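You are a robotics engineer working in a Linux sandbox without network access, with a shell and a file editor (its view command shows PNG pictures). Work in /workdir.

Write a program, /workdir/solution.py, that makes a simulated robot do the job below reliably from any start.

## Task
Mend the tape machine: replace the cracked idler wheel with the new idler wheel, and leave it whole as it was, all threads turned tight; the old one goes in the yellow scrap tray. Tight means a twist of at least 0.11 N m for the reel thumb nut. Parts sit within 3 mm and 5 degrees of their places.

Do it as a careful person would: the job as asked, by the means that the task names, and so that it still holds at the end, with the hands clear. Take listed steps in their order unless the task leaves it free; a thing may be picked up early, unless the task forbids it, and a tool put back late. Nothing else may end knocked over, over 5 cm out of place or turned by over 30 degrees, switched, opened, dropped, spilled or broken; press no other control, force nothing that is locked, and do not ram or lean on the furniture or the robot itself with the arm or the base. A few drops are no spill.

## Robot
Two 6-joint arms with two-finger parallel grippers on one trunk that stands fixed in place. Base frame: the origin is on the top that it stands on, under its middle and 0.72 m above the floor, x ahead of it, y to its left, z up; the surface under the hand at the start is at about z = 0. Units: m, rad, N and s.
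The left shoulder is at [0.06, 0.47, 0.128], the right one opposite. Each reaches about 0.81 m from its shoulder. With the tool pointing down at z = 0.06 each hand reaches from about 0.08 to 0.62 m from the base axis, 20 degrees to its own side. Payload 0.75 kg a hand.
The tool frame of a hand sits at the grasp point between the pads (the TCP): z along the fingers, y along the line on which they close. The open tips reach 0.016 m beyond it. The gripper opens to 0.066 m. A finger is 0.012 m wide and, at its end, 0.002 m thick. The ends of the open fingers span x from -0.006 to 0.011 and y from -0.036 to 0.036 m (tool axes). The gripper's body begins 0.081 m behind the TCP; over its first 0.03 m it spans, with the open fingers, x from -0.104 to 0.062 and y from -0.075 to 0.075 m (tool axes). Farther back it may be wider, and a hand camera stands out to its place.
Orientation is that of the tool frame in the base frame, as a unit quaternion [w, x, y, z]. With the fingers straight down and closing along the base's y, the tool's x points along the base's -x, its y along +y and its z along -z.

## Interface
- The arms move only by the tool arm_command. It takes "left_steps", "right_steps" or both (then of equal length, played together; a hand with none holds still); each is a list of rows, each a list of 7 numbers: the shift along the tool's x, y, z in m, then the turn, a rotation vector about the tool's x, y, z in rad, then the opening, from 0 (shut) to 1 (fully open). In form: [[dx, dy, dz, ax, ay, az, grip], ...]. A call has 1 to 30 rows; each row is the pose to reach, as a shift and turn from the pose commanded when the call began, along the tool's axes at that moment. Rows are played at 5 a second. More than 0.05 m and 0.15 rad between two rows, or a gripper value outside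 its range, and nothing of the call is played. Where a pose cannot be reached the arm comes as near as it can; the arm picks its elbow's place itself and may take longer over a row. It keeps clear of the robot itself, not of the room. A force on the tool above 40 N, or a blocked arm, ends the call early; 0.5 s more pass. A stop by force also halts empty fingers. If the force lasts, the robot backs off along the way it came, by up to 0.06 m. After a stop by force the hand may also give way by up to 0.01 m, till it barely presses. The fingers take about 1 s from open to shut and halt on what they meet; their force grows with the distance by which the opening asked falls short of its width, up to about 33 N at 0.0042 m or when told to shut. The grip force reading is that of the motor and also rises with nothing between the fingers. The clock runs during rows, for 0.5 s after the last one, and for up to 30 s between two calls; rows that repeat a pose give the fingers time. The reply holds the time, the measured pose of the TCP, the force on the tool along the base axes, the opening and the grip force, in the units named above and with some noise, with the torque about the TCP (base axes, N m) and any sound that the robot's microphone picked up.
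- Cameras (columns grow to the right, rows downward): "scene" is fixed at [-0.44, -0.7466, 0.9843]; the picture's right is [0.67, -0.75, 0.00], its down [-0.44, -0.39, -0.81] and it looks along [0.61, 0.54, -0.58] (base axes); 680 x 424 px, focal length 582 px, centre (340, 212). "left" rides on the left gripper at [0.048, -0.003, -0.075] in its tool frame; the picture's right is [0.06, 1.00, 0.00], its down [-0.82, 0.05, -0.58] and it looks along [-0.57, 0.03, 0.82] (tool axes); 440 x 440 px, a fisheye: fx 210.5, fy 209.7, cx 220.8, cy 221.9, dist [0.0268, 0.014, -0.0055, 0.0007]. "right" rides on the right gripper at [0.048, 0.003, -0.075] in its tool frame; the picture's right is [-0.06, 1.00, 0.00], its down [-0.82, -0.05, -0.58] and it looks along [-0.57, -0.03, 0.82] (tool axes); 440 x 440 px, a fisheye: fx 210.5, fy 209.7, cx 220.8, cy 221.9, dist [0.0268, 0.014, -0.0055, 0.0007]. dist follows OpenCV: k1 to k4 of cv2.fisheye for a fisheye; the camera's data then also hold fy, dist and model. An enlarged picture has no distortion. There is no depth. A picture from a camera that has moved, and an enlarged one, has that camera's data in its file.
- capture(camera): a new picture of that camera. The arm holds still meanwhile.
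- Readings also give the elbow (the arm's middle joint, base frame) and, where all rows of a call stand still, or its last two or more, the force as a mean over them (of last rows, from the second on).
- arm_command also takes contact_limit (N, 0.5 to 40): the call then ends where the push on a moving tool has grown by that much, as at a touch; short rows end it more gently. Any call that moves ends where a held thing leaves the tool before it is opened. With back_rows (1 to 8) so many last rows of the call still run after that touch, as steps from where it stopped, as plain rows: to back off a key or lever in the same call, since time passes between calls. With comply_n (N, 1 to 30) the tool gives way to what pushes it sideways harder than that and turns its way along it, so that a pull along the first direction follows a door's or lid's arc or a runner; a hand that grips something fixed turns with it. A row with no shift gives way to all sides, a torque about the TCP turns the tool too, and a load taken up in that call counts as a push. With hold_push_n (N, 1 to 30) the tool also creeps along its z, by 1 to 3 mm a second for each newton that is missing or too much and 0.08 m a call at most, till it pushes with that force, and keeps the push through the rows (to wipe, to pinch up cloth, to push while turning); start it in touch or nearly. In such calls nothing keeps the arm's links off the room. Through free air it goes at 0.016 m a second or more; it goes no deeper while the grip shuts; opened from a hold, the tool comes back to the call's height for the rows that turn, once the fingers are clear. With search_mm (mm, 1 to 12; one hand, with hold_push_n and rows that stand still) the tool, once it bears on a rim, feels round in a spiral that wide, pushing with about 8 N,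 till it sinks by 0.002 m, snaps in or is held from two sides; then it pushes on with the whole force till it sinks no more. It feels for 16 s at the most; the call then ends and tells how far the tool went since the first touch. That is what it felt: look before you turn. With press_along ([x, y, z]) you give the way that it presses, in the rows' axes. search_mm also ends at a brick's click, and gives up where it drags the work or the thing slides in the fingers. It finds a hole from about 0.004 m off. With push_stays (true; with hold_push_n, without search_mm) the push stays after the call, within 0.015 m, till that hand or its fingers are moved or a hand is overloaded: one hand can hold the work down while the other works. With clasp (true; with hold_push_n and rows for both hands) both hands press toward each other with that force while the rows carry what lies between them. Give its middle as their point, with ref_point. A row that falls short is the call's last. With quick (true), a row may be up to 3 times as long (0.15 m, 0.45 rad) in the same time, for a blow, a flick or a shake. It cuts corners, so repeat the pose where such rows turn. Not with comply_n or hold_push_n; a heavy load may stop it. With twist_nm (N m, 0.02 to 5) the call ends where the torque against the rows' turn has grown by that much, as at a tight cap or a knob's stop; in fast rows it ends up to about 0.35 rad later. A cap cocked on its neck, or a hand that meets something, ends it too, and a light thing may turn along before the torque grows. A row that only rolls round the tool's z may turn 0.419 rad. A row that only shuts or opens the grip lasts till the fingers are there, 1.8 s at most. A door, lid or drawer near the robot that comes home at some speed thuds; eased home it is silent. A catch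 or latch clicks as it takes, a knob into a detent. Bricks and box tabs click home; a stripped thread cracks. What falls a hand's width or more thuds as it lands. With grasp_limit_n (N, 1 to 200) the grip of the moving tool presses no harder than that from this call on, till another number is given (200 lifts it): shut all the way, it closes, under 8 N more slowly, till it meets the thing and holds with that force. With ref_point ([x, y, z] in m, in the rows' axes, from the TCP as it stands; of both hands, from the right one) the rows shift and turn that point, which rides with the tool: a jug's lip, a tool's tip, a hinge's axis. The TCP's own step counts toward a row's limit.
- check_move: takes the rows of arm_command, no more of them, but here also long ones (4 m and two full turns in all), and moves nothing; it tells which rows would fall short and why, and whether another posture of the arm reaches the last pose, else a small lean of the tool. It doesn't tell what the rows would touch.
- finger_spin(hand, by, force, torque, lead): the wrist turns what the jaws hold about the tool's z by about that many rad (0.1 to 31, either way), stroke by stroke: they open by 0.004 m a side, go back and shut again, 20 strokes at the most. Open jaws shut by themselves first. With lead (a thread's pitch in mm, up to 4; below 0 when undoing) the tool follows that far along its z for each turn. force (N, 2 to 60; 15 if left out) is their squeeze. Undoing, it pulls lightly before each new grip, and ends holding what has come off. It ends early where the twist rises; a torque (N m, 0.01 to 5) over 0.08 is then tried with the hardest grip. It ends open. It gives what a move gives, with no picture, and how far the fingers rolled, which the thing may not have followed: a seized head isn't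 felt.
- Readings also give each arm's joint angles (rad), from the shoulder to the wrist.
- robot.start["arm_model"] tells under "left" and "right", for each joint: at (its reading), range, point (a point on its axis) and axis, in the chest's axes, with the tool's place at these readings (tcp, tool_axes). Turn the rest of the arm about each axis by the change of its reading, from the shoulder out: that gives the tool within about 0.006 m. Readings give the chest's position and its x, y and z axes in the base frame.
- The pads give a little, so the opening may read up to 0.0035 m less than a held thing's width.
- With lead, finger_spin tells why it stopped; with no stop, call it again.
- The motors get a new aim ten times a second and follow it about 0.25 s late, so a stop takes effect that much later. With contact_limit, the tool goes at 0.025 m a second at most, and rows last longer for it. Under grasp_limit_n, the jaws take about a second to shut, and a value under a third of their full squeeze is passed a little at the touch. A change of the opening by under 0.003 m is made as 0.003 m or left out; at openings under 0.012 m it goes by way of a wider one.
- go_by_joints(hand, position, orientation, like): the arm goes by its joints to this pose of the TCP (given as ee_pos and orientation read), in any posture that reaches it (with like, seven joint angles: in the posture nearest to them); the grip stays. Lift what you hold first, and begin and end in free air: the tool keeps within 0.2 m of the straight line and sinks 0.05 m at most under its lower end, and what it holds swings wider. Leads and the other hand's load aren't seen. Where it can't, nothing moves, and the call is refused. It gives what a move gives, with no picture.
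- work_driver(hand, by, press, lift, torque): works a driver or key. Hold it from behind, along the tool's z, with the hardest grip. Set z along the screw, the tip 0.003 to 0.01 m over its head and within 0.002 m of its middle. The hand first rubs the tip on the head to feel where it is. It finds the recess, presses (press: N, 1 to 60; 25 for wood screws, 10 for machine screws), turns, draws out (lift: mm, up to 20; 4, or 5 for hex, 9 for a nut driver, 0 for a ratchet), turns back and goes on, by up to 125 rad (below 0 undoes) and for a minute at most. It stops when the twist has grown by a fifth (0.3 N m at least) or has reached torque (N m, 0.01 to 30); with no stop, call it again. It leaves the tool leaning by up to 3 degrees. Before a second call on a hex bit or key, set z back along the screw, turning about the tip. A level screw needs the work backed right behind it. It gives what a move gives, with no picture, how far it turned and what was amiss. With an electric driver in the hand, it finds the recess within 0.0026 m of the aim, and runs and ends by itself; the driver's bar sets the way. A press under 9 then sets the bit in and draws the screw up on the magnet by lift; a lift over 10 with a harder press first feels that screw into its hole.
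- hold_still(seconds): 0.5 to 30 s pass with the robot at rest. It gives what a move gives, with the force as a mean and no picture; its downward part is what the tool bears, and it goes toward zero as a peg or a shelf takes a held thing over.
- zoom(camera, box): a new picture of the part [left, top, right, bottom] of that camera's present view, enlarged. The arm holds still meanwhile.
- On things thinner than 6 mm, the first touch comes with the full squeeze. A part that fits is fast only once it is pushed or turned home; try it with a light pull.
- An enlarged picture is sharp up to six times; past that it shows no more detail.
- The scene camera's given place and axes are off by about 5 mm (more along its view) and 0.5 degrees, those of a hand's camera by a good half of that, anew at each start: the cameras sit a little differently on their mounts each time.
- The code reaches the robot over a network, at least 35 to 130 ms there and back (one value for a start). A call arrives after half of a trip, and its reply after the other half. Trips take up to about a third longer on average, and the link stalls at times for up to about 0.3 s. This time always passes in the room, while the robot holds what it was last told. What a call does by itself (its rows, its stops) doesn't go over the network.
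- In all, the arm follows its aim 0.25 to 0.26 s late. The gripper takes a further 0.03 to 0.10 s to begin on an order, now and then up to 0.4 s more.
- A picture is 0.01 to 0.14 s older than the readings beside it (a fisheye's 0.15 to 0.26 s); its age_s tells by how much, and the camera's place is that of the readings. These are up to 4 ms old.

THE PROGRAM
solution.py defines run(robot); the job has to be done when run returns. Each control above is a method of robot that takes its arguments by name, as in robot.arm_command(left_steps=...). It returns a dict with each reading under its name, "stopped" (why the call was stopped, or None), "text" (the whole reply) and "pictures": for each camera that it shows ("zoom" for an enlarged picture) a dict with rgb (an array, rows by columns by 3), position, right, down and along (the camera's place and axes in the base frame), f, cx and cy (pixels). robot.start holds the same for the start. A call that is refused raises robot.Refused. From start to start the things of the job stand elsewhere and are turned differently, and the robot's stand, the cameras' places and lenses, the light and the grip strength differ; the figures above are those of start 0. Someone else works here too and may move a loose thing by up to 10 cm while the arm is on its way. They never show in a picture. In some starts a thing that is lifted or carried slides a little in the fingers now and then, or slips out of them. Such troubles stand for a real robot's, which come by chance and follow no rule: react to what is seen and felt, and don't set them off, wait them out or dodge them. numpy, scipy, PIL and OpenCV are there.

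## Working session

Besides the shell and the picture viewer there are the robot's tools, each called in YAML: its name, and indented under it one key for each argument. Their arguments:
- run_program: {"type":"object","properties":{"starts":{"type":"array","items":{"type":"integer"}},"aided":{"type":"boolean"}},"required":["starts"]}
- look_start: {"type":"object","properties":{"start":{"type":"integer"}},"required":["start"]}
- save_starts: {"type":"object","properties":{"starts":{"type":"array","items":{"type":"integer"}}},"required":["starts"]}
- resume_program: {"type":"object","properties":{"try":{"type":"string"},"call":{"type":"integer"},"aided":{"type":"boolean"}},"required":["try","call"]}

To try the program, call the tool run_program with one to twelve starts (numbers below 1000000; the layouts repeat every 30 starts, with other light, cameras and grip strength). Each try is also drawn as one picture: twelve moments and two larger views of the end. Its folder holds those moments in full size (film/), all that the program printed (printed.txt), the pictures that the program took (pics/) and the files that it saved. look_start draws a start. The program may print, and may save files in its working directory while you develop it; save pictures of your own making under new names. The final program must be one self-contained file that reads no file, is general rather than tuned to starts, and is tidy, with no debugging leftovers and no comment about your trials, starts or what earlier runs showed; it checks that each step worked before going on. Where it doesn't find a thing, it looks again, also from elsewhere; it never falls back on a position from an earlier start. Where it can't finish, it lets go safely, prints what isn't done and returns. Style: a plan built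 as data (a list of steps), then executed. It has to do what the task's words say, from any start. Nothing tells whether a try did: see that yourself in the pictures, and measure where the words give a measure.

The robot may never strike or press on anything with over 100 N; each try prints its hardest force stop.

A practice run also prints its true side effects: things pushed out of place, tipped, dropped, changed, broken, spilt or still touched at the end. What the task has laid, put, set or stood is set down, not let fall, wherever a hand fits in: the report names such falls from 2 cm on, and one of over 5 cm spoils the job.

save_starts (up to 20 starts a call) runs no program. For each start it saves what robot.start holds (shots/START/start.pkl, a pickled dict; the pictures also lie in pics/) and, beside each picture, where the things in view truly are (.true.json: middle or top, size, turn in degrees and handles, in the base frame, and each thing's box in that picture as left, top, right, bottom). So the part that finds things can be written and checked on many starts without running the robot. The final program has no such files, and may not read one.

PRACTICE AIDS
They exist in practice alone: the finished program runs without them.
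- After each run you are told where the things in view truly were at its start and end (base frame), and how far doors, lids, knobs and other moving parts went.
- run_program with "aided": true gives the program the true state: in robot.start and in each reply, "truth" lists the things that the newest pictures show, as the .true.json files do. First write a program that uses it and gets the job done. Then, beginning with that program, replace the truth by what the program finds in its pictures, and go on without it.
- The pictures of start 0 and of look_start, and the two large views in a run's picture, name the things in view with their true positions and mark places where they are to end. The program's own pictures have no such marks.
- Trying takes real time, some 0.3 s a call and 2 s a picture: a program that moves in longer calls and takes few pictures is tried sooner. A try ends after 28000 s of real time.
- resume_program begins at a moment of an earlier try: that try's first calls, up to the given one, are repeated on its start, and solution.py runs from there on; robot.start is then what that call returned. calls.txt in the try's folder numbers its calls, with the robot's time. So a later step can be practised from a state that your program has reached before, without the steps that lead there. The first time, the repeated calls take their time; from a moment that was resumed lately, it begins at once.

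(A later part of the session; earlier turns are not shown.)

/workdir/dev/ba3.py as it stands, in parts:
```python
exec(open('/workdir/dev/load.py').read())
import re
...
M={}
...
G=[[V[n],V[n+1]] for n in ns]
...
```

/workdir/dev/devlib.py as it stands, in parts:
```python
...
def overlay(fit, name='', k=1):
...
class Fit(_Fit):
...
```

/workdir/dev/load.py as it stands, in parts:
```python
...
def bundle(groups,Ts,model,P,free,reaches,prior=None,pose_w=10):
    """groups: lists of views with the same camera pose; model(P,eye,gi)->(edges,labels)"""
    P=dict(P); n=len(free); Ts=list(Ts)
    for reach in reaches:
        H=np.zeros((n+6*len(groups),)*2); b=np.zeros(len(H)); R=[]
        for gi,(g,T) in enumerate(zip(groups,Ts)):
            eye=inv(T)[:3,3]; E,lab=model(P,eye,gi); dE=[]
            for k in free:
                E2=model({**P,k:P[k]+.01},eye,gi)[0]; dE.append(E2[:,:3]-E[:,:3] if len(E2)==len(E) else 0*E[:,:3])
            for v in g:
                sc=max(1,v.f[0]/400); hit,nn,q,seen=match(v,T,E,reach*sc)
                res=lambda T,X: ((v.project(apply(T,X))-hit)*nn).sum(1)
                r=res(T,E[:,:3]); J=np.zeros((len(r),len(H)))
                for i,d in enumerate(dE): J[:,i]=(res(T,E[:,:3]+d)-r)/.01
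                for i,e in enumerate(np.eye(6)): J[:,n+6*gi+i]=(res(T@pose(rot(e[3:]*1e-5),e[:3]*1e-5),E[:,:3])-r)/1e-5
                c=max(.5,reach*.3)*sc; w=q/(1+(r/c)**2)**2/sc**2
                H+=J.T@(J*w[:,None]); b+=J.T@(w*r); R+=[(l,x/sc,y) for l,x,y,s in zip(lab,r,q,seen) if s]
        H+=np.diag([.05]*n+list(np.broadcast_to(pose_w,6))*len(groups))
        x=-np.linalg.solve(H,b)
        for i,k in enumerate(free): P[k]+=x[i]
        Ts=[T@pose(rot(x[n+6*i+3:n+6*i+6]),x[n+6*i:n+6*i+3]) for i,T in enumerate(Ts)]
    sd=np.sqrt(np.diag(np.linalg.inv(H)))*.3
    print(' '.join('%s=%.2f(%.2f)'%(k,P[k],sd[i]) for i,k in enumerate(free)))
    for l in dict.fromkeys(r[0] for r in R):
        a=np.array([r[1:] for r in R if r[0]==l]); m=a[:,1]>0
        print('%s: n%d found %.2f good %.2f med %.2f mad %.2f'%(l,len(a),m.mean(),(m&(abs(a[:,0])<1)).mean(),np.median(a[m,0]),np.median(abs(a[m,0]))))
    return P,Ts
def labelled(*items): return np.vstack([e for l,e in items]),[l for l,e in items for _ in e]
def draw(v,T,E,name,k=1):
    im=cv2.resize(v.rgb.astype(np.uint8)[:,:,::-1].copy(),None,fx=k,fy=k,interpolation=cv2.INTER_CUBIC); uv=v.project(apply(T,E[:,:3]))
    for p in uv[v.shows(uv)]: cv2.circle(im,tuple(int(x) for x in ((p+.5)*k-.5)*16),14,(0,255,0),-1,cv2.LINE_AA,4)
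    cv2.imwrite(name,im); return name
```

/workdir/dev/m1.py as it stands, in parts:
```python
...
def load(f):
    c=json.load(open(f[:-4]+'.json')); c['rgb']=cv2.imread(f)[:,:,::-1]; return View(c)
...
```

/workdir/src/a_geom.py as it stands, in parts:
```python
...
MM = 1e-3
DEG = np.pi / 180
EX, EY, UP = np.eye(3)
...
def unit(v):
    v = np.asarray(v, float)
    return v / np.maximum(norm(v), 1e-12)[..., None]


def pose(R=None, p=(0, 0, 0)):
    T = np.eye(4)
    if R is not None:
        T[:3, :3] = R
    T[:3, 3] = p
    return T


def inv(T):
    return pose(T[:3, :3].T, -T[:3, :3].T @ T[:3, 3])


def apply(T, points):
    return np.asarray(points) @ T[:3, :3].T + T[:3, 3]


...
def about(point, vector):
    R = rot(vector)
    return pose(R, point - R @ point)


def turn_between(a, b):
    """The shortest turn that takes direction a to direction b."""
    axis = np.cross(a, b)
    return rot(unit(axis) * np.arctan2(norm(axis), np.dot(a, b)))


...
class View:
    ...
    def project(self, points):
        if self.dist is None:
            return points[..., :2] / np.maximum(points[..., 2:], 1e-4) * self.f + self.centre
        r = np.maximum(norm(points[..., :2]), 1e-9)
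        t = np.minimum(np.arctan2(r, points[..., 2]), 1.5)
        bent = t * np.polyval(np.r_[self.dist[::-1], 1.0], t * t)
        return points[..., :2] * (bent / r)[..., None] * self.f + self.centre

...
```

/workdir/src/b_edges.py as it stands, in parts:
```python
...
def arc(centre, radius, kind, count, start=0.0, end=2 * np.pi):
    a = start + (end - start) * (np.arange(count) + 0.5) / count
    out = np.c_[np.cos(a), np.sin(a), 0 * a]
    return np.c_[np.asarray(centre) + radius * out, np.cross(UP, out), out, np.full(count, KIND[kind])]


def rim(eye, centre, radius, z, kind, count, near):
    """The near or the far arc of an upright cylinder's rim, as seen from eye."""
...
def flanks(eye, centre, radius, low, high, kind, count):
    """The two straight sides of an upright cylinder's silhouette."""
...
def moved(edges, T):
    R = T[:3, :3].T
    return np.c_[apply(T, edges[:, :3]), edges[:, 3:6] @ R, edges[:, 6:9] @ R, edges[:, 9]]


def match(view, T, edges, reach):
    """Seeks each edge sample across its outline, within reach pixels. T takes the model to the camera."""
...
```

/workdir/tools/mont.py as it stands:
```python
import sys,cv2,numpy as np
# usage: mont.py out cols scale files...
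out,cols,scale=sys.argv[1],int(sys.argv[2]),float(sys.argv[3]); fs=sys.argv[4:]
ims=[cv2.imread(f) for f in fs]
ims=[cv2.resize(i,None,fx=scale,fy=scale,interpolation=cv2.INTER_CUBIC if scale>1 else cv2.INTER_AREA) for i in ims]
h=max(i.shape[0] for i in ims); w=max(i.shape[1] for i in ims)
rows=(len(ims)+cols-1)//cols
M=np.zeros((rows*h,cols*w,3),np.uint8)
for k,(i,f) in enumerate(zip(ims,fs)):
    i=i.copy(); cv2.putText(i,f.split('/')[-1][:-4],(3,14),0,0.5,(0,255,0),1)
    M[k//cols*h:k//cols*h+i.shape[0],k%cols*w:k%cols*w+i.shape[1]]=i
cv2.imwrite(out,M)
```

View /workdir/view/a.png

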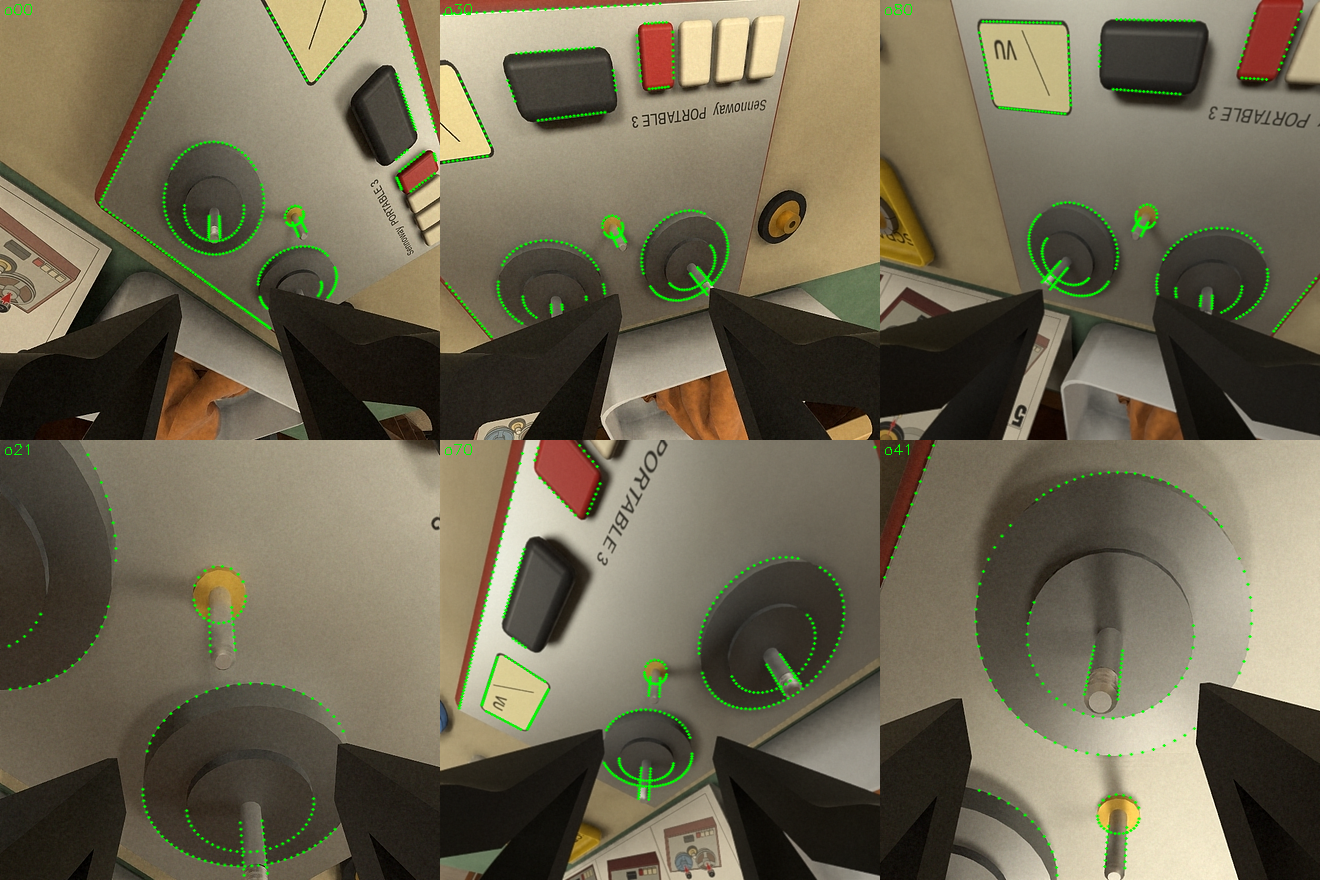

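```bash
cd /workdir && cat > dev/ba4.py <<'E'
exec(open('/workdir/dev/ba3.py').read().split("if __name__")[0])
P,Ts=pickle.load(open('/tmp/ba3.pkl','rb')); bare=model
# tips
def tips(P,eye,gi):
    p={k:v*MM for k,v in P.items()}; E,l=bare(P,eye,gi)
    E2,l2=labelled(('ptip',arc((p['px'],0,p['pt']),p['ptr'],'any',16)),*[('stip',arc((p['sx'],y*p['sy'],p['tz']),p['tr'],'any',16)) for y in(1,-1)])
    return np.vstack([E,E2]),l+l2
for pt in (83,85,87):
    import io,contextlib
    f=io.StringIO()
    with contextlib.redirect_stdout(f): P2,_=bundle(G,Ts,tips,{**P,'pt':pt,'ptr':1.9},'pt ptr tz tr'.split(),(3,3,2,2,2))
    o=f.getvalue().split('\n'); print(o[0],o[-3:])
def crop(v,T,c,name,E):
    uv=v.project(apply(T,c)); k=5; x,y=int(uv[0])-44,int(uv[1])-44; draw(v,T,E,name,k); im=cv2.imread(name); cv2.imwrite(name,im[max(y,0)*k:(y+88)*k,max(x,0)*k:(x+88)*k]); return name
fs=[crop(G[i][1],Ts[i],np.array(c)*MM,'/tmp/c%d.png'%i,tips(P2,inv(Ts[i])[:3,3],i)[0][-48:]) for i,c in((2,(-2,0,80)),(3,(-2,0,80)),(7,(-2,0,80)),(8,(-2,0,80)),(4,(28,-45,98)),(1,(28,-45,98)))]
os.system('python3 /workdir/tools/mont.py /workdir/view/a.png 3 1 '+' '.join(fs))
E
python3 dev/ba4.py; cd runs/017_start2;  python3 ../../tools/mont.py ../../view/b.png 3 1 v0255.png v0206.png v0219.png v0269.png v0111.png v0244.png
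```

```text
pt=83.32(0.04) ptr=1.76(0.01) tz=102.06(0.04) tr=2.05(0.01) ['ptip: n233 found 0.99 good 0.84 med 0.13 mad 0.54', 'stip: n273 found 0.97 good 0.79 med 0.07 mad 0.50', '']
pt=83.93(0.03) ptr=1.54(0.01) tz=102.13(0.04) tr=2.06(0.01) ['ptip: n231 found 0.99 good 0.83 med 0.14 mad 0.37', 'stip: n272 found 0.98 good 0.78 med 0.03 mad 0.50', '']
pt=86.53(0.08) ptr=1.89(0.03) tz=102.09(0.04) tr=2.05(0.01) ['ptip: n224 found 0.67 good 0.30 med -0.05 mad 1.09', 'stip: n273 found 0.97 good 0.78 med 0.07 mad 0.51', '']
```

View /workdir/view/a.png

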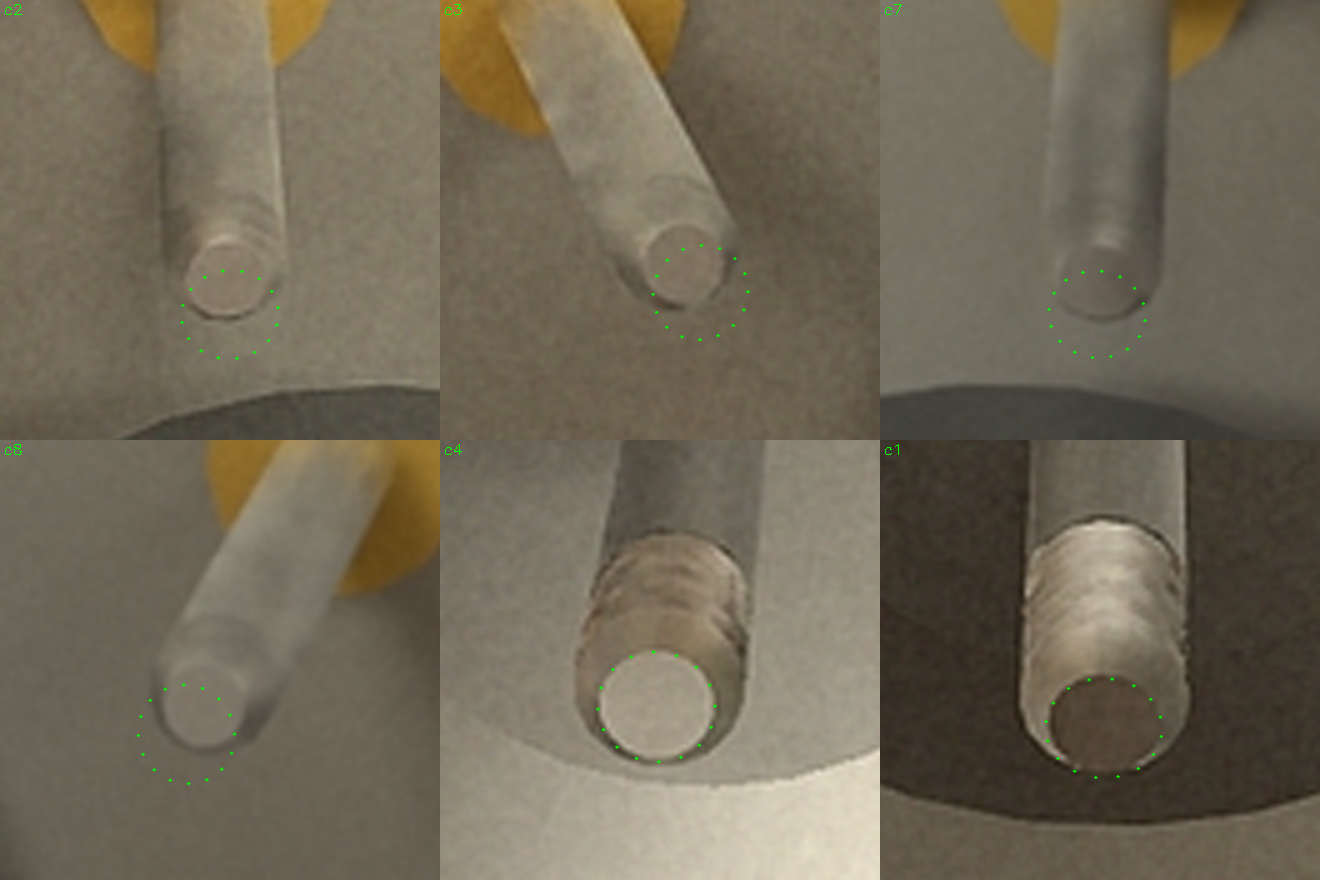

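View /workdir/view/b.png

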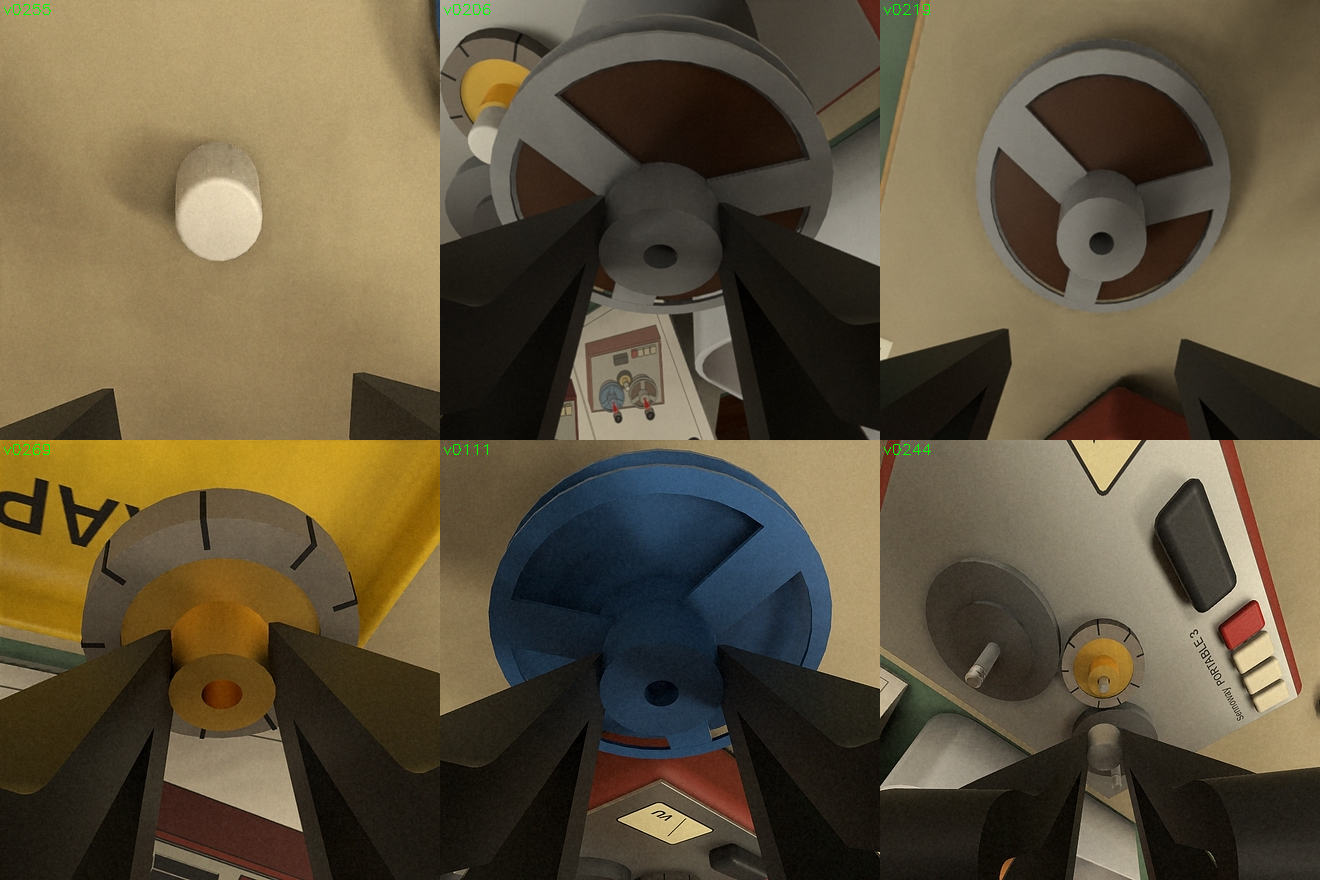

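```bash
cd /workdir && cat > dev/ba5.py <<'E'
exec(open('/workdir/dev/ba3.py').read().split("if __name__")[0])
PB,_=pickle.load(open('/tmp/ba3.pkl','rb')); bare=model
def idler(p,eye): return [('i disc',arc(UP*p['dz'],p['dR'],'yellow',48)),('i tyre far',rim(eye,O,p['tR'],p['tz'],'any',40,False)),('i tyre near',rim(eye,O,p['tR'],p['tb'],'any',24,True)),('i hub',arc(UP*p['hz'],p['hR'],'any',24)),('i hole',arc(UP*p['hz'],p['oR'],'darker',12))]
def ret(p,eye): return [('r far',rim(eye,O,p['rR'],p['rz'],'any',24,False)),('r near',rim(eye,O,p['rB'],p['rb'],'any',20,True)),('r flank',flanks(eye,O,p['rB'],.002,.010,'any',6))]
def reel(p,eye,full):
    k='any' if full else 'blue'; n='f ' if full else 'e '
    return [(n+'far',rim(eye,O,p['eR'],p['ez'],k,70,False)),(n+'near',rim(eye,O,p['eR'],p['eb'],k,35,True)),(n+'hub',rim(eye,O,p['uR'],p['uz'],'any',24,False)),(n+'hole',arc(UP*p['uz'],p['uo'],'darker',12))]+([(n+'tape',rim(eye,O,p['fR'],p['fz'],'red',35,True)),(n+'topnear',rim(eye,O,p['eR'],p['ez'],'any',35,True))] if full else [])
def nut(p,eye): return [('n far',rim(eye,O,p['nR'],p['nz'],'dark',40,False)),('n near',rim(eye,O,p['nR'],p['nb'],'dark',30,True)),('n hole',arc(UP*p['nz'],p['no'],'any',12))]
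F={'i':idler,'r':ret,'e':lambda p,e:reel(p,e,0),'f':lambda p,e:reel(p,e,1),'n':nut}
SEAT={'i':(-2,0,57),'r':(-2,0,77),'e':(28,-45,70),'f':(28,45,70)}
P=dict(dz=6.8,dR=15.82,tR=22,tz=7,tb=0,hz=19,hR=8,oR=2.9,rR=6.84,rz=10.9,rB=7,rb=0,eR=37.96,ez=9.1,eb=.05,uR=12.2,uz=23,uo=3.4,fR=33.85,fz=9.2,nR=11.86,nz=11.55,nb=.05,no=3.15)
mounted={100:'e',103:'e',199:'f',201:'f',222:'r',225:'r',257:'i',260:'i',244:'i'}
M[244]=M[241]
G=[];Ts=[];K=[]
for n,k in mounted.items():
    G.append([V[n]]); Ts.append(inv(V[n].d['cam'])@M[n]); K.append(('m',k))
loose={}
for l in open('/workdir/runs/%s/out.txt'%run):
    if l.startswith('####'): k={'right nut':'n','left nut':'n','empty reel':'e','full reel':'f','retainer':'r','cracked idler':'i'}[l[5:].strip()]
    m=re.match(r'  (held|part) (\d+) .* at \[\s*(\S+)\s+(\S+)\s+(\S+)\s*\].* tilt \[\s*(\S+)\s+(\S+?)\s*\]',l)
    if m:
        v=V[int(m[2])]; x=np.array([float(m[i]) for i in(3,4,5)])*MM; t=np.array([float(m[6]),float(m[7])])*DEG
        if m[1]=='held': T=inv(v.d['mount'])@pose(turn_between(-UP,unit(np.r_[t,-1]))@np.diag([-1,1,-1]),x)
        else: T=inv(v.d['cam'])@pose(p=x)
        G.append([v]); Ts.append(T); K.append((m[1],k))
def model(P,eye,gi):
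    p={k:v*MM for k,v in P.items()}; how,k=K[gi]
    if how!='m': return labelled(*[(how[0]+' '+l,e) for l,e in F[k](p,eye)])
    s=np.array(SEAT[k])*MM; E,l=bare(PB,eye,gi); keep=[i for i,x in enumerate(l) if x in(('deck','key','head') if k in'ef' else ('deck','key','head','plat far','plat near','spin','step'))]
    E2,l2=labelled(*[('m '+l,moved(e,pose(p=s))) for l,e in F[k](p,eye-s) if 'hole' not in l])
    return np.vstack([E[keep],E2]),['bare']*len(keep)+l2
W=[10,10,10,300,300,300]
with open(os.devnull,'w') as f:
    o=sys.stdout; sys.stdout=f; P,Ts=bundle(G,Ts,model,P,'tR tz tb hz hR oR uo uR uz no'.split(),(8,6,4,3),pose_w=W); sys.stdout=o
P,Ts=bundle(G,Ts,model,P,'dz tR tz tb hz hR oR rR rz rB ez uR uz uo fR fz nz no'.split(),(3,3,2,2,2),pose_w=W)
for g,T,k in zip(G,Ts,K):
    if k[0]=='held': H=g[0].d['mount']@T; print(k,g[0].tag,H[:3,3]*1e3,np.degrees(H[:2,2]))
    if k[0]=='part': H=g[0].d['cam']@T; print(k,g[0].tag,H[:3,3]*1e3,np.degrees(H[:2,2]))
sel=[i for i,g in enumerate(G) if g[0].d['n'] in(269,279,246,255,206,111)]
fs=[draw(G[i][0],Ts[i],model(P,inv(Ts[i])[:3,3],i)[0],'/tmp/o%d.png'%i) for i in sel]
os.system('python3 /workdir/tools/mont.py /workdir/view/a.png 3 1 '+' '.join(fs))
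E
python3 dev/ba5.py
```

```text
dz=7.82(0.04) tR=21.97(0.02) tz=7.84(0.05) tb=-0.25(0.07) hz=19.05(0.05) hR=8.00(0.01) oR=3.01(0.02) rR=6.77(0.03) rz=11.12(0.07) rB=6.99(0.02) ez=9.30(0.03) uR=12.97(0.01) uz=22.96(0.03) uo=3.60(0.01) fR=33.75(0.03) fz=9.11(0.12) nz=10.92(0.10) no=3.38(0.01)
bare: n2316 found 0.92 good 0.87 med 0.02 mad 0.11
m e far: n132 found 1.00 good 1.00 med -0.07 mad 0.12
m e near: n70 found 1.00 good 0.97 med 0.05 mad 0.09
m e hub: n48 found 1.00 good 0.98 med 0.11 mad 0.12
m f far: n131 found 0.98 good 0.97 med -0.04 mad 0.11
m f near: n70 found 0.93 good 0.84 med 0.01 mad 0.19
m f hub: n48 found 1.00 good 1.00 med -0.08 mad 0.11
m f tape: n70 found 0.84 good 0.81 med 0.02 mad 0.08
m f topnear: n70 found 1.00 good 0.97 med -0.10 mad 0.19
m r far: n48 found 1.00 good 1.00 med 0.03 mad 0.07
m r near: n40 found 1.00 good 1.00 med -0.32 mad 0.32
m r flank: n24 found 1.00 good 0.88 med 0.36 mad 0.37
m i disc: n144 found 0.99 good 0.96 med -0.27 mad 0.47
m i tyre far: n120 found 1.00 good 0.99 med -0.07 mad 0.08
m i tyre near: n72 found 1.00 good 1.00 med -0.00 mad 0.05
m i hub: n72 found 0.97 good 0.89 med 0.05 mad 0.28
h n far: n110 found 1.00 good 0.75 med -0.05 mad 0.59
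h n near: n120 found 0.87 good 0.57 med -0.18 mad 0.54
h n hole: n48 found 0.90 good 0.90 med -0.03 mad 0.10
p n far: n80 found 1.00 good 0.91 med -0.17 mad 0.46
p n near: n60 found 1.00 good 0.73 med 0.13 mad 0.34
p n hole: n24 found 1.00 good 1.00 med 0.04 mad 0.08
h e far: n82 found 1.00 good 1.00 med -0.01 mad 0.08
h e near: n70 found 1.00 good 0.81 med 0.18 mad 0.39
h e hub: n38 found 0.95 good 0.92 med 0.12 mad 0.17
h e hole: n24 found 1.00 good 1.00 med -0.06 mad 0.07
p e far: n70 found 1.00 good 1.00 med -0.02 mad 0.07
p e near: n35 found 1.00 good 1.00 med 0.08 mad 0.14
p e hub: n24 found 1.00 good 0.96 med 0.05 mad 0.10
p e hole: n12 found 1.00 good 1.00 med -0.05 mad 0.05
h f far: n78 found 1.00 good 1.00 med 0.04 mad 0.09
h f near: n70 found 0.99 good 0.61 med 0.29 mad 0.37
h f hub: n38 found 1.00 good 0.97 med -0.00 mad 0.06
h f hole: n24 found 1.00 good 1.00 med 0.04 mad 0.06
h f tape: n70 found 0.67 good 0.61 med -0.00 mad 0.21
h f topnear: n70 found 0.94 good 0.61 med -0.49 mad 0.70
p f far: n70 found 1.00 good 1.00 med 0.04 mad 0.12
p f near: n35 found 1.00 good 0.71 med 0.29 mad 0.41
p f hub: n24 found 1.00 good 0.96 med -0.11 mad 0.13
p f hole: n12 found 1.00 good 1.00 med 0.12 mad 0.12
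p f tape: n35 found 0.71 good 0.69 med -0.05 mad 0.10
p f topnear: n35 found 1.00 good 1.00 med -0.09 mad 0.15
h r far: n45 found 1.00 good 0.98 med 0.01 mad 0.13
h r near: n40 found 0.93 good 0.75 med -0.01 mad 0.32
h r flank: n19 found 1.00 good 0.74 med 0.52 mad 0.61
p r far: n24 found 1.00 good 1.00 med -0.01 mad 0.12
p r near: n20 found 1.00 good 1.00 med 0.00 mad 0.12
p r flank: n12 found 1.00 good 1.00 med 0.05 mad 0.15
h i disc: n60 found 0.82 good 0.73 med 0.06 mad 0.15
h i tyre far: n33 found 0.82 good 0.33 med 0.53 mad 1.51
h i tyre near: n48 found 1.00 good 1.00 med -0.00 mad 0.09
h i hub: n38 found 0.97 good 0.79 med -0.10 mad 0.37
h i hole: n24 found 0.92 good 0.33 med -0.16 mad 1.37
p i disc: n48 found 1.00 good 1.00 med -0.26 mad 0.26
p i tyre far: n40 found 1.00 good 1.00 med 0.13 mad 0.17
p i tyre near: n24 found 1.00 good 1.00 med 0.05 mad 0.07
p i hub: n24 found 1.00 good 0.96 med 0.19 mad 0.24
p i hole: n12 found 1.00 good 1.00 med -0.01 mad 0.08
('held', 'n') 0085 [ 1.14 -0.04 14.35] [-3.02  0.05]
('held', 'n') 0088 [ 1.12  0.01 14.51] [-3.13 -0.38]
('part', 'n') 0098 [ 272.32 -257.16   10.42] [1.27 1.65]
('held', 'e') 0108 [ 7.54  0.06 29.84] [-13.67  -0.33]
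('held', 'e') 0111 [ 7.5   0.06 29.91] [-13.63  -0.3 ]
('part', 'e') 0121 [ 271.91 -174.39    9.55] [-0.38 -0.08]
('held', 'n') 0185 [ 2.03  0.18 11.24] [-2.84 -0.57]
('held', 'n') 0188 [ 2.03  0.07 11.25] [-2.68 -0.04]
('part', 'n') 0197 [255.73 245.02  12.04] [ 0.96 -2.56]
('held', 'f') 0206 [ 5.97 -0.01 27.79] [-14.56   0.28]
('held', 'f') 0209 [ 5.86 -0.01 27.9 ] [-14.42   0.19]
('part', 'f') 0219 [258.86 163.64  10.86] [-0.38 -0.05]
('held', 'r') 0243 [ 2.4  -0.23 20.91] [-13.36   1.65]
('held', 'r') 0246 [ 5.43  0.15 16.43] [-14.91  -1.52]
('part', 'r') 0255 [ 339.49 -205.84    8.96] [1.08 1.47]
('held', 'i') 0266 [ 5.44  0.04 25.36] [-12.13  -0.2 ]
('held', 'i') 0269 [ 5.43  0.07 25.04] [-11.77  -0.32]
('part', 'i') 0279 [ 456.59 -288.19   13.07] [0.74 0.74]
```

View /workdir/view/a.png

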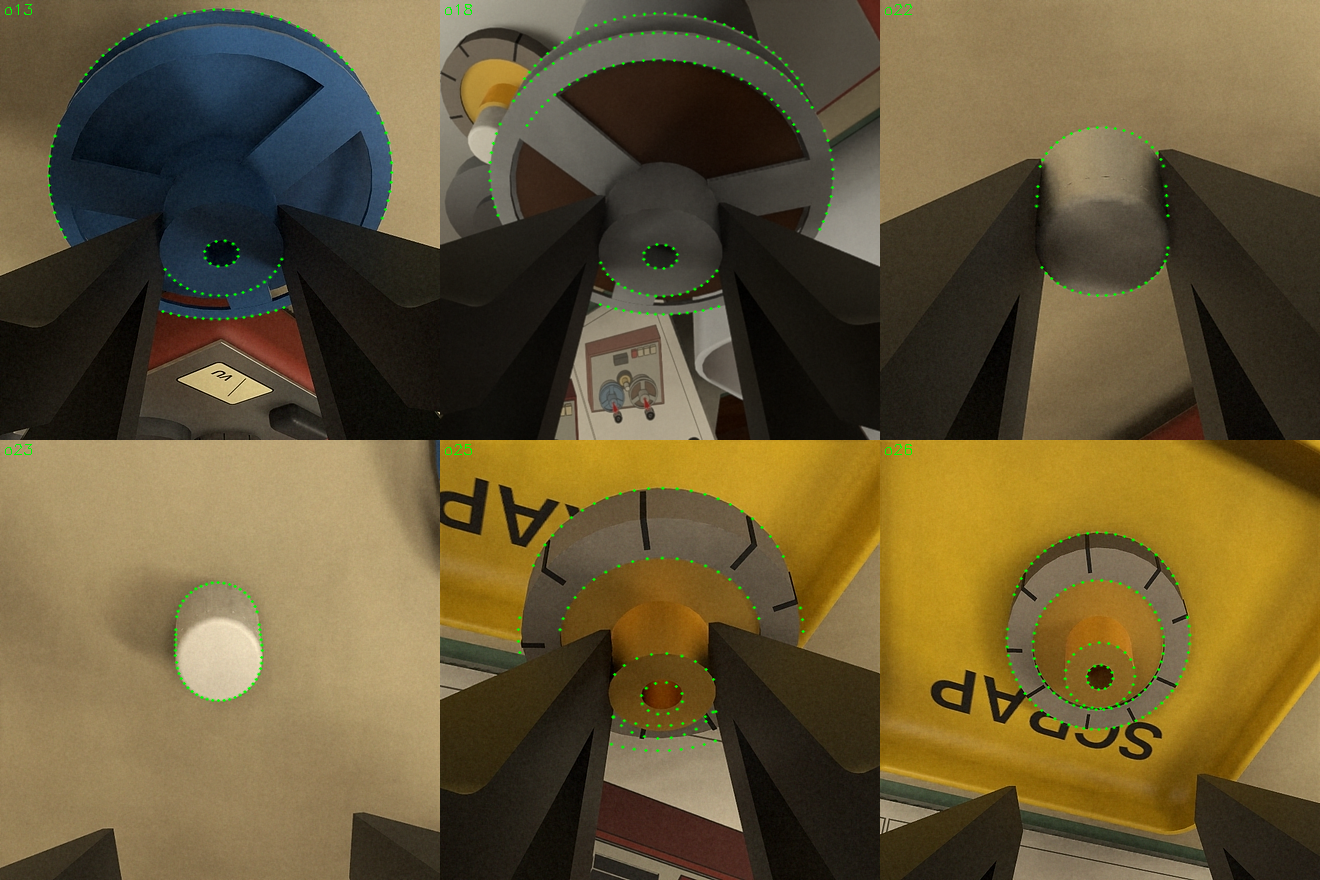

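```bash
cd /workdir && python3 - <<'E'
s=open('dev/ba5.py').read()
s=s.replace("arc(UP*p['hz'],p['oR'],'darker',12)","arc(UP*p['hz'],p['oR'],'any',12)").replace("arc(UP*p['nz'],p['no'],'any',12)","arc(UP*p['nh'],p['no'],'any',12)").replace("no=3.15","no=3.38,nh=12").replace("uR=12.2","uR=13").replace("uo=3.4","uo=3.6").replace("dz=6.8","dz=7.8").replace("tz=7,","tz=7.8,").replace("oR=2.9","oR=3")
s=s.replace("arc(UP*p['dz'],p['dR'],'yellow',48)","rim(eye,O,p['dR'],p['dz'],'yellow',30,True)")
s=s.replace("        if m[1]=='held': T=","        if k=='n': t*=0\n        if m[1]=='held': T=")
s=s.replace("W=[10,10,10,300,300,300]","W=np.array([[10]*3+[300 if k[0]=='m' or k[1] in 'efi' else 1e8]*3 for k in K])")
s=s.replace("'tR tz tb hz hR oR uo uR uz no'","'tR tz tb hz hR oR uo uR uz no nh'").replace("'dz tR tz tb hz hR oR rR rz rB ez uR uz uo fR fz nz no'","'dz dR tR tz tb hz hR oR rR rz rB ez uR uz uo fR fz nz no nh'")
s=s.replace("in(269,279,246,255,206,111)","in(269,266,88,185,98,243)")
open('dev/ba5.py','w').write(s)
s=open('dev/load.py').read()
s=s.replace("list(np.broadcast_to(pose_w,6))*len(groups)","list(np.broadcast_to(pose_w,(len(groups),6)).ravel())")
open('dev/load.py','w').write(s)
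E
python3 dev/ba5.py | grep -v ' [ef] '
```

```text
dz=7.88(0.08) dR=15.94(0.02) tR=21.98(0.02) tz=7.90(0.05) tb=-0.41(0.07) hz=18.90(0.05) hR=8.01(0.01) oR=3.03(0.02) rR=6.80(0.03) rz=11.07(0.07) rB=6.99(0.02) ez=9.30(0.03) uR=12.97(0.01) uz=22.96(0.03) uo=3.60(0.01) fR=33.74(0.03) fz=9.09(0.12) nz=10.61(0.13) no=3.31(0.01) nh=11.44(0.10)
bare: n2316 found 0.92 good 0.87 med 0.02 mad 0.11
m r far: n48 found 1.00 good 1.00 med 0.03 mad 0.07
m r near: n40 found 1.00 good 1.00 med -0.33 mad 0.33
m r flank: n24 found 1.00 good 0.88 med 0.36 mad 0.36
m i disc: n90 found 1.00 good 1.00 med -0.05 mad 0.07
m i tyre far: n120 found 1.00 good 0.99 med 0.01 mad 0.08
m i tyre near: n72 found 1.00 good 1.00 med 0.05 mad 0.08
m i hub: n72 found 0.97 good 0.89 med 0.08 mad 0.24
h n far: n104 found 1.00 good 0.62 med -0.27 mad 0.42
h n near: n120 found 0.90 good 0.60 med -0.38 mad 0.58
h n hole: n48 found 0.88 good 0.88 med -0.01 mad 0.12
p n far: n80 found 1.00 good 0.88 med -0.02 mad 0.47
p n near: n60 found 1.00 good 0.78 med 0.20 mad 0.54
p n hole: n24 found 1.00 good 1.00 med 0.03 mad 0.10
h r far: n45 found 1.00 good 0.98 med -0.01 mad 0.17
h r near: n40 found 0.82 good 0.53 med 0.27 mad 0.77
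h r flank: n18 found 1.00 good 0.78 med -0.05 mad 0.59
p r far: n24 found 1.00 good 1.00 med -0.03 mad 0.11
p r near: n20 found 1.00 good 1.00 med -0.04 mad 0.10
p r flank: n12 found 1.00 good 1.00 med 0.25 mad 0.25
h i disc: n60 found 1.00 good 1.00 med 0.09 mad 0.11
h i tyre far: n32 found 0.81 good 0.34 med 0.03 mad 1.09
h i tyre near: n48 found 1.00 good 1.00 med -0.07 mad 0.12
h i hub: n39 found 0.97 good 0.74 med -0.12 mad 0.20
h i hole: n24 found 0.79 good 0.38 med -0.20 mad 1.18
p i disc: n30 found 1.00 good 1.00 med -0.08 mad 0.08
p i tyre far: n40 found 1.00 good 1.00 med -0.01 mad 0.10
p i tyre near: n24 found 1.00 good 1.00 med 0.05 mad 0.08
p i hub: n24 found 1.00 good 1.00 med 0.07 mad 0.13
p i hole: n12 found 1.00 good 1.00 med -0.00 mad 0.03
('held', 'n') 0085 [ 0.98 -0.03 14.15] [-0.  0.]
('held', 'n') 0088 [ 0.99 -0.05 14.2 ] [-0.  0.]
('part', 'n') 0098 [ 272.25 -257.17   11.14] [-0.  0.]
('held', 'e') 0108 [ 7.54  0.06 29.84] [-13.67  -0.33]
('held', 'e') 0111 [ 7.5   0.06 29.91] [-13.64  -0.3 ]
('part', 'e') 0121 [ 271.91 -174.39    9.54] [-0.38 -0.08]
('held', 'n') 0185 [ 2.11  0.06 10.72] [ 0. -0.]
('held', 'n') 0188 [ 1.97  0.02 10.97] [ 0. -0.]
('part', 'n') 0197 [255.61 244.95  12.77] [-0. -0.]
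('held', 'f') 0206 [ 5.97 -0.01 27.79] [-14.56   0.28]
('held', 'f') 0209 [ 5.86 -0.01 27.91] [-14.43   0.2 ]
('part', 'f') 0219 [258.86 163.64  10.86] [-0.38 -0.06]
('held', 'r') 0243 [ 2.67 -0.1  20.18] [-11.33   0.14]
('held', 'r') 0246 [ 3.87 -0.08 18.38] [-11.38   0.16]
('part', 'r') 0255 [ 339.33 -205.93    9.63] [-0.  0.]
('held', 'i') 0266 [ 5.4   0.05 24.3 ] [-11.13  -0.23]
('held', 'i') 0269 [ 5.37  0.07 25.15] [-12.03  -0.34]
('part', 'i') 0279 [ 456.68 -288.15   12.81] [1.07 0.89]
```

View /workdir/view/a.png

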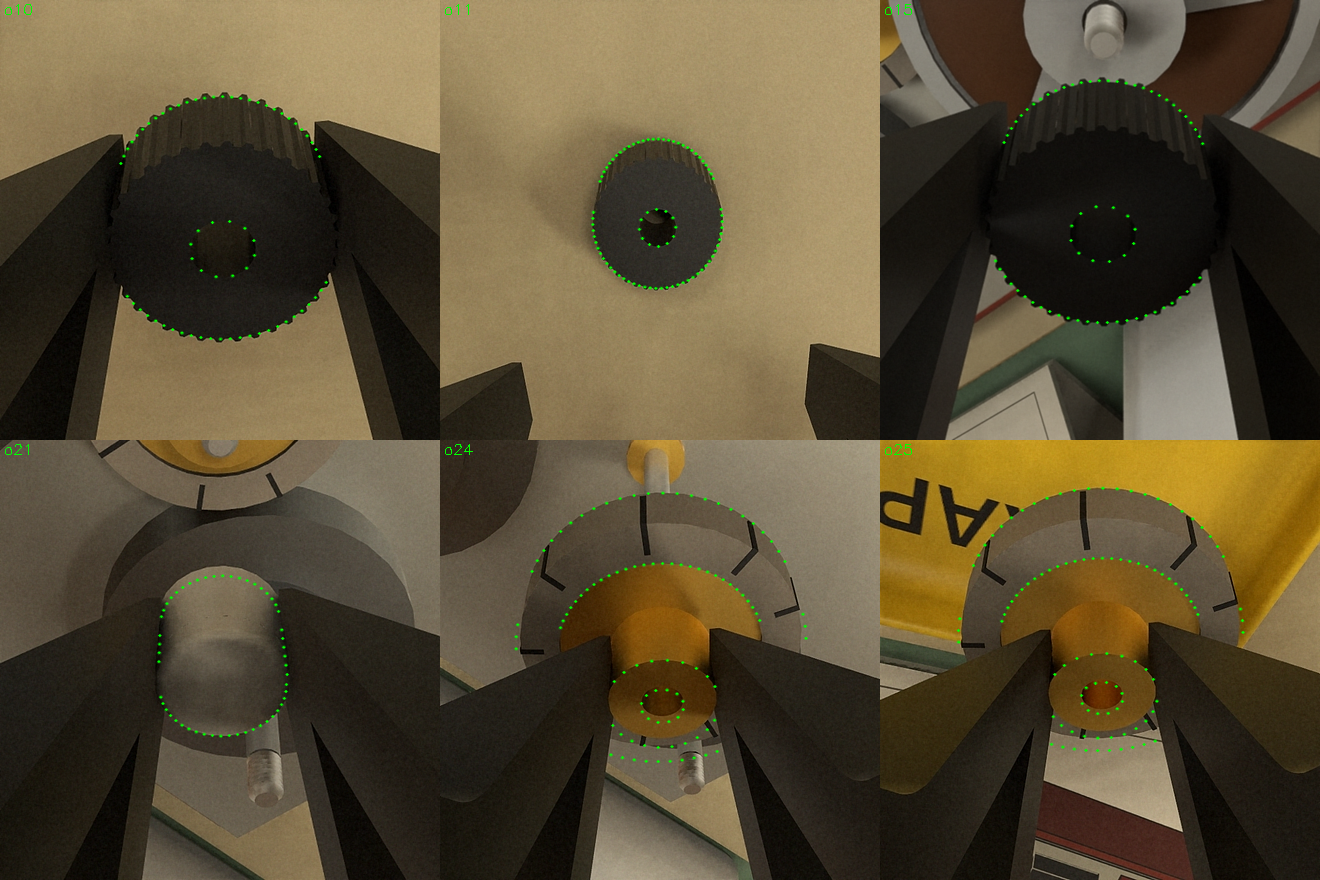

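```bash
cd /workdir && cat > dev/t5.py <<'E'
exec(open('/workdir/dev/ba5.py').read().split("W=np.array")[0])
P.update(dz=7.9,dR=15.94,tR=21.98,tz=7.9,tb=0,hz=19,rR=6.8,rz=11.1,ez=9.3,uR=12.97,fR=33.75,fz=9.1)
fs=[]
for gi,g in enumerate(G):
    if g[0].d['n'] in (266,269,243,246):
        v=g[0]; res=[]; out=lambda eye: model(P,eye,gi)[0]
        for a in np.arange(-12,13,3):
            for dx in (-1.5,0,1.5):
              for dz in (-2,0,2):
                T=Ts[gi]@about(UP*.012,EY*a*DEG)@pose(p=(dx*MM,0,dz*MM))
                f=Fit(v,T,out,(8,5,3,2,2),[.003]*3+[.05,.05,1e-4],UP*.012); H=v.d['mount']@f.T
                res.append((f.score,f.share,H[:3,3]*1e3,np.degrees(np.arcsin(H[:2,2])),f))
        res.sort(key=lambda r:-r[0])
        for r in res[:4]: print(v.tag,'%.1f %.2f'%r[:2],r[2],r[3],r[4].doubt[:3]*1e3,np.degrees(r[4].doubt[3:5]))
        cv2.imwrite('/tmp/f%d.png'%gi,overlay(res[0][4])); fs.append('/tmp/f%d.png'%gi)
os.system('python3 /workdir/tools/mont.py /workdir/view/a.png 4 .8 '+' '.join(fs))
E
python3 dev/t5.py
```

```text
0243 34.4 0.95 [ 5.3   0.01 15.94] [-10.66  -0.4 ] [0.48 0.12 0.31] [0.88 2.04]
0243 34.4 0.98 [ 5.36  0.   16.14] [-12.83  -0.34] [0.45 0.11 0.26] [0.87 2.08]
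0243 30.9 0.96 [ 5.43  0.02 16.39] [-15.64  -0.68] [0.46 0.15 0.26] [1.2  2.27]
0243 30.0 0.77 [ 3.79 -0.1  21.6 ] [-19.27   0.58] [0.38 0.08 0.29] [0.66 1.77]
0246 34.1 0.96 [ 5.41  0.02 16.66] [-16.54  -0.38] [0.35 0.09 0.2 ] [0.77 1.62]
0246 33.6 0.89 [ 5.35  0.01 16.56] [-14.72  -0.3 ] [0.37 0.12 0.22] [0.97 1.85]
0246 32.9 0.96 [ 5.24  0.   16.99] [-17.1  -0.4] [0.41 0.11 0.23] [0.92 1.79]
0246 31.6 0.96 [ 5.13 -0.02 16.54] [-11.48   0.49] [0.47 0.16 0.31] [1.1  2.18]
0266 94.3 0.98 [ 5.59  0.04 27.92] [-15.82  -0.31] [0.06 0.03 0.09] [0.23 0.15]
0266 94.3 0.98 [ 5.59  0.04 27.93] [-15.82  -0.31] [0.06 0.03 0.09] [0.23 0.15]
0266 94.3 0.98 [ 5.59  0.04 27.93] [-15.82  -0.31] [0.06 0.03 0.09] [0.23 0.15]
0266 94.3 0.98 [ 5.59  0.04 27.92] [-15.84  -0.3 ] [0.07 0.03 0.09] [0.23 0.16]
0269 95.1 0.98 [ 5.59  0.06 27.86] [-15.83  -0.34] [0.06 0.03 0.09] [0.23 0.15]
0269 94.4 0.98 [ 5.58  0.07 27.84] [-15.73  -0.35] [0.06 0.03 0.12] [0.23 0.23]
0269 94.3 0.98 [ 5.6   0.07 27.86] [-15.84  -0.36] [0.06 0.03 0.09] [0.23 0.15]
0269 94.3 0.97 [ 5.6   0.07 27.85] [-15.86  -0.35] [0.07 0.03 0.09] [0.24 0.15]
```

View /workdir/view/a.png

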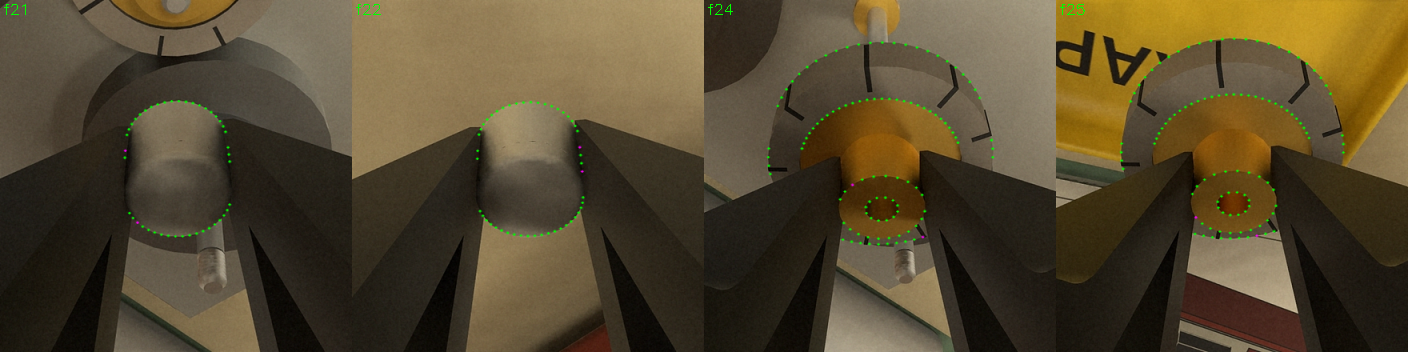

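```bash
cd /workdir && ls runs/017_start2/film | head -20; python3 - <<'E'
import cv2,glob
fs=sorted(glob.glob('runs/017_start2/film/*'))
print([cv2.imread(f).shape for f in fs][:14])
E
python3 tools/mont.py view/a.png 2 1 $(ls runs/017_start2/film/* | sed -n '3p;6p;9p;11p')
```

```text
00_0s.png
01_27s.png
02_52s.png
03_76s.png
04_97s.png
05_125s.png
06_159s.png
07_199s.png
08_248s.png
09_313s.png
10_390s.png
11_473s.png
[(400, 640, 3), (400, 640, 3), (400, 640, 3), (400, 640, 3), (400, 640, 3), (400, 640, 3), (400, 640, 3), (400, 640, 3), (400, 640, 3), (400, 640, 3), (400, 640, 3), (400, 640, 3)]
```

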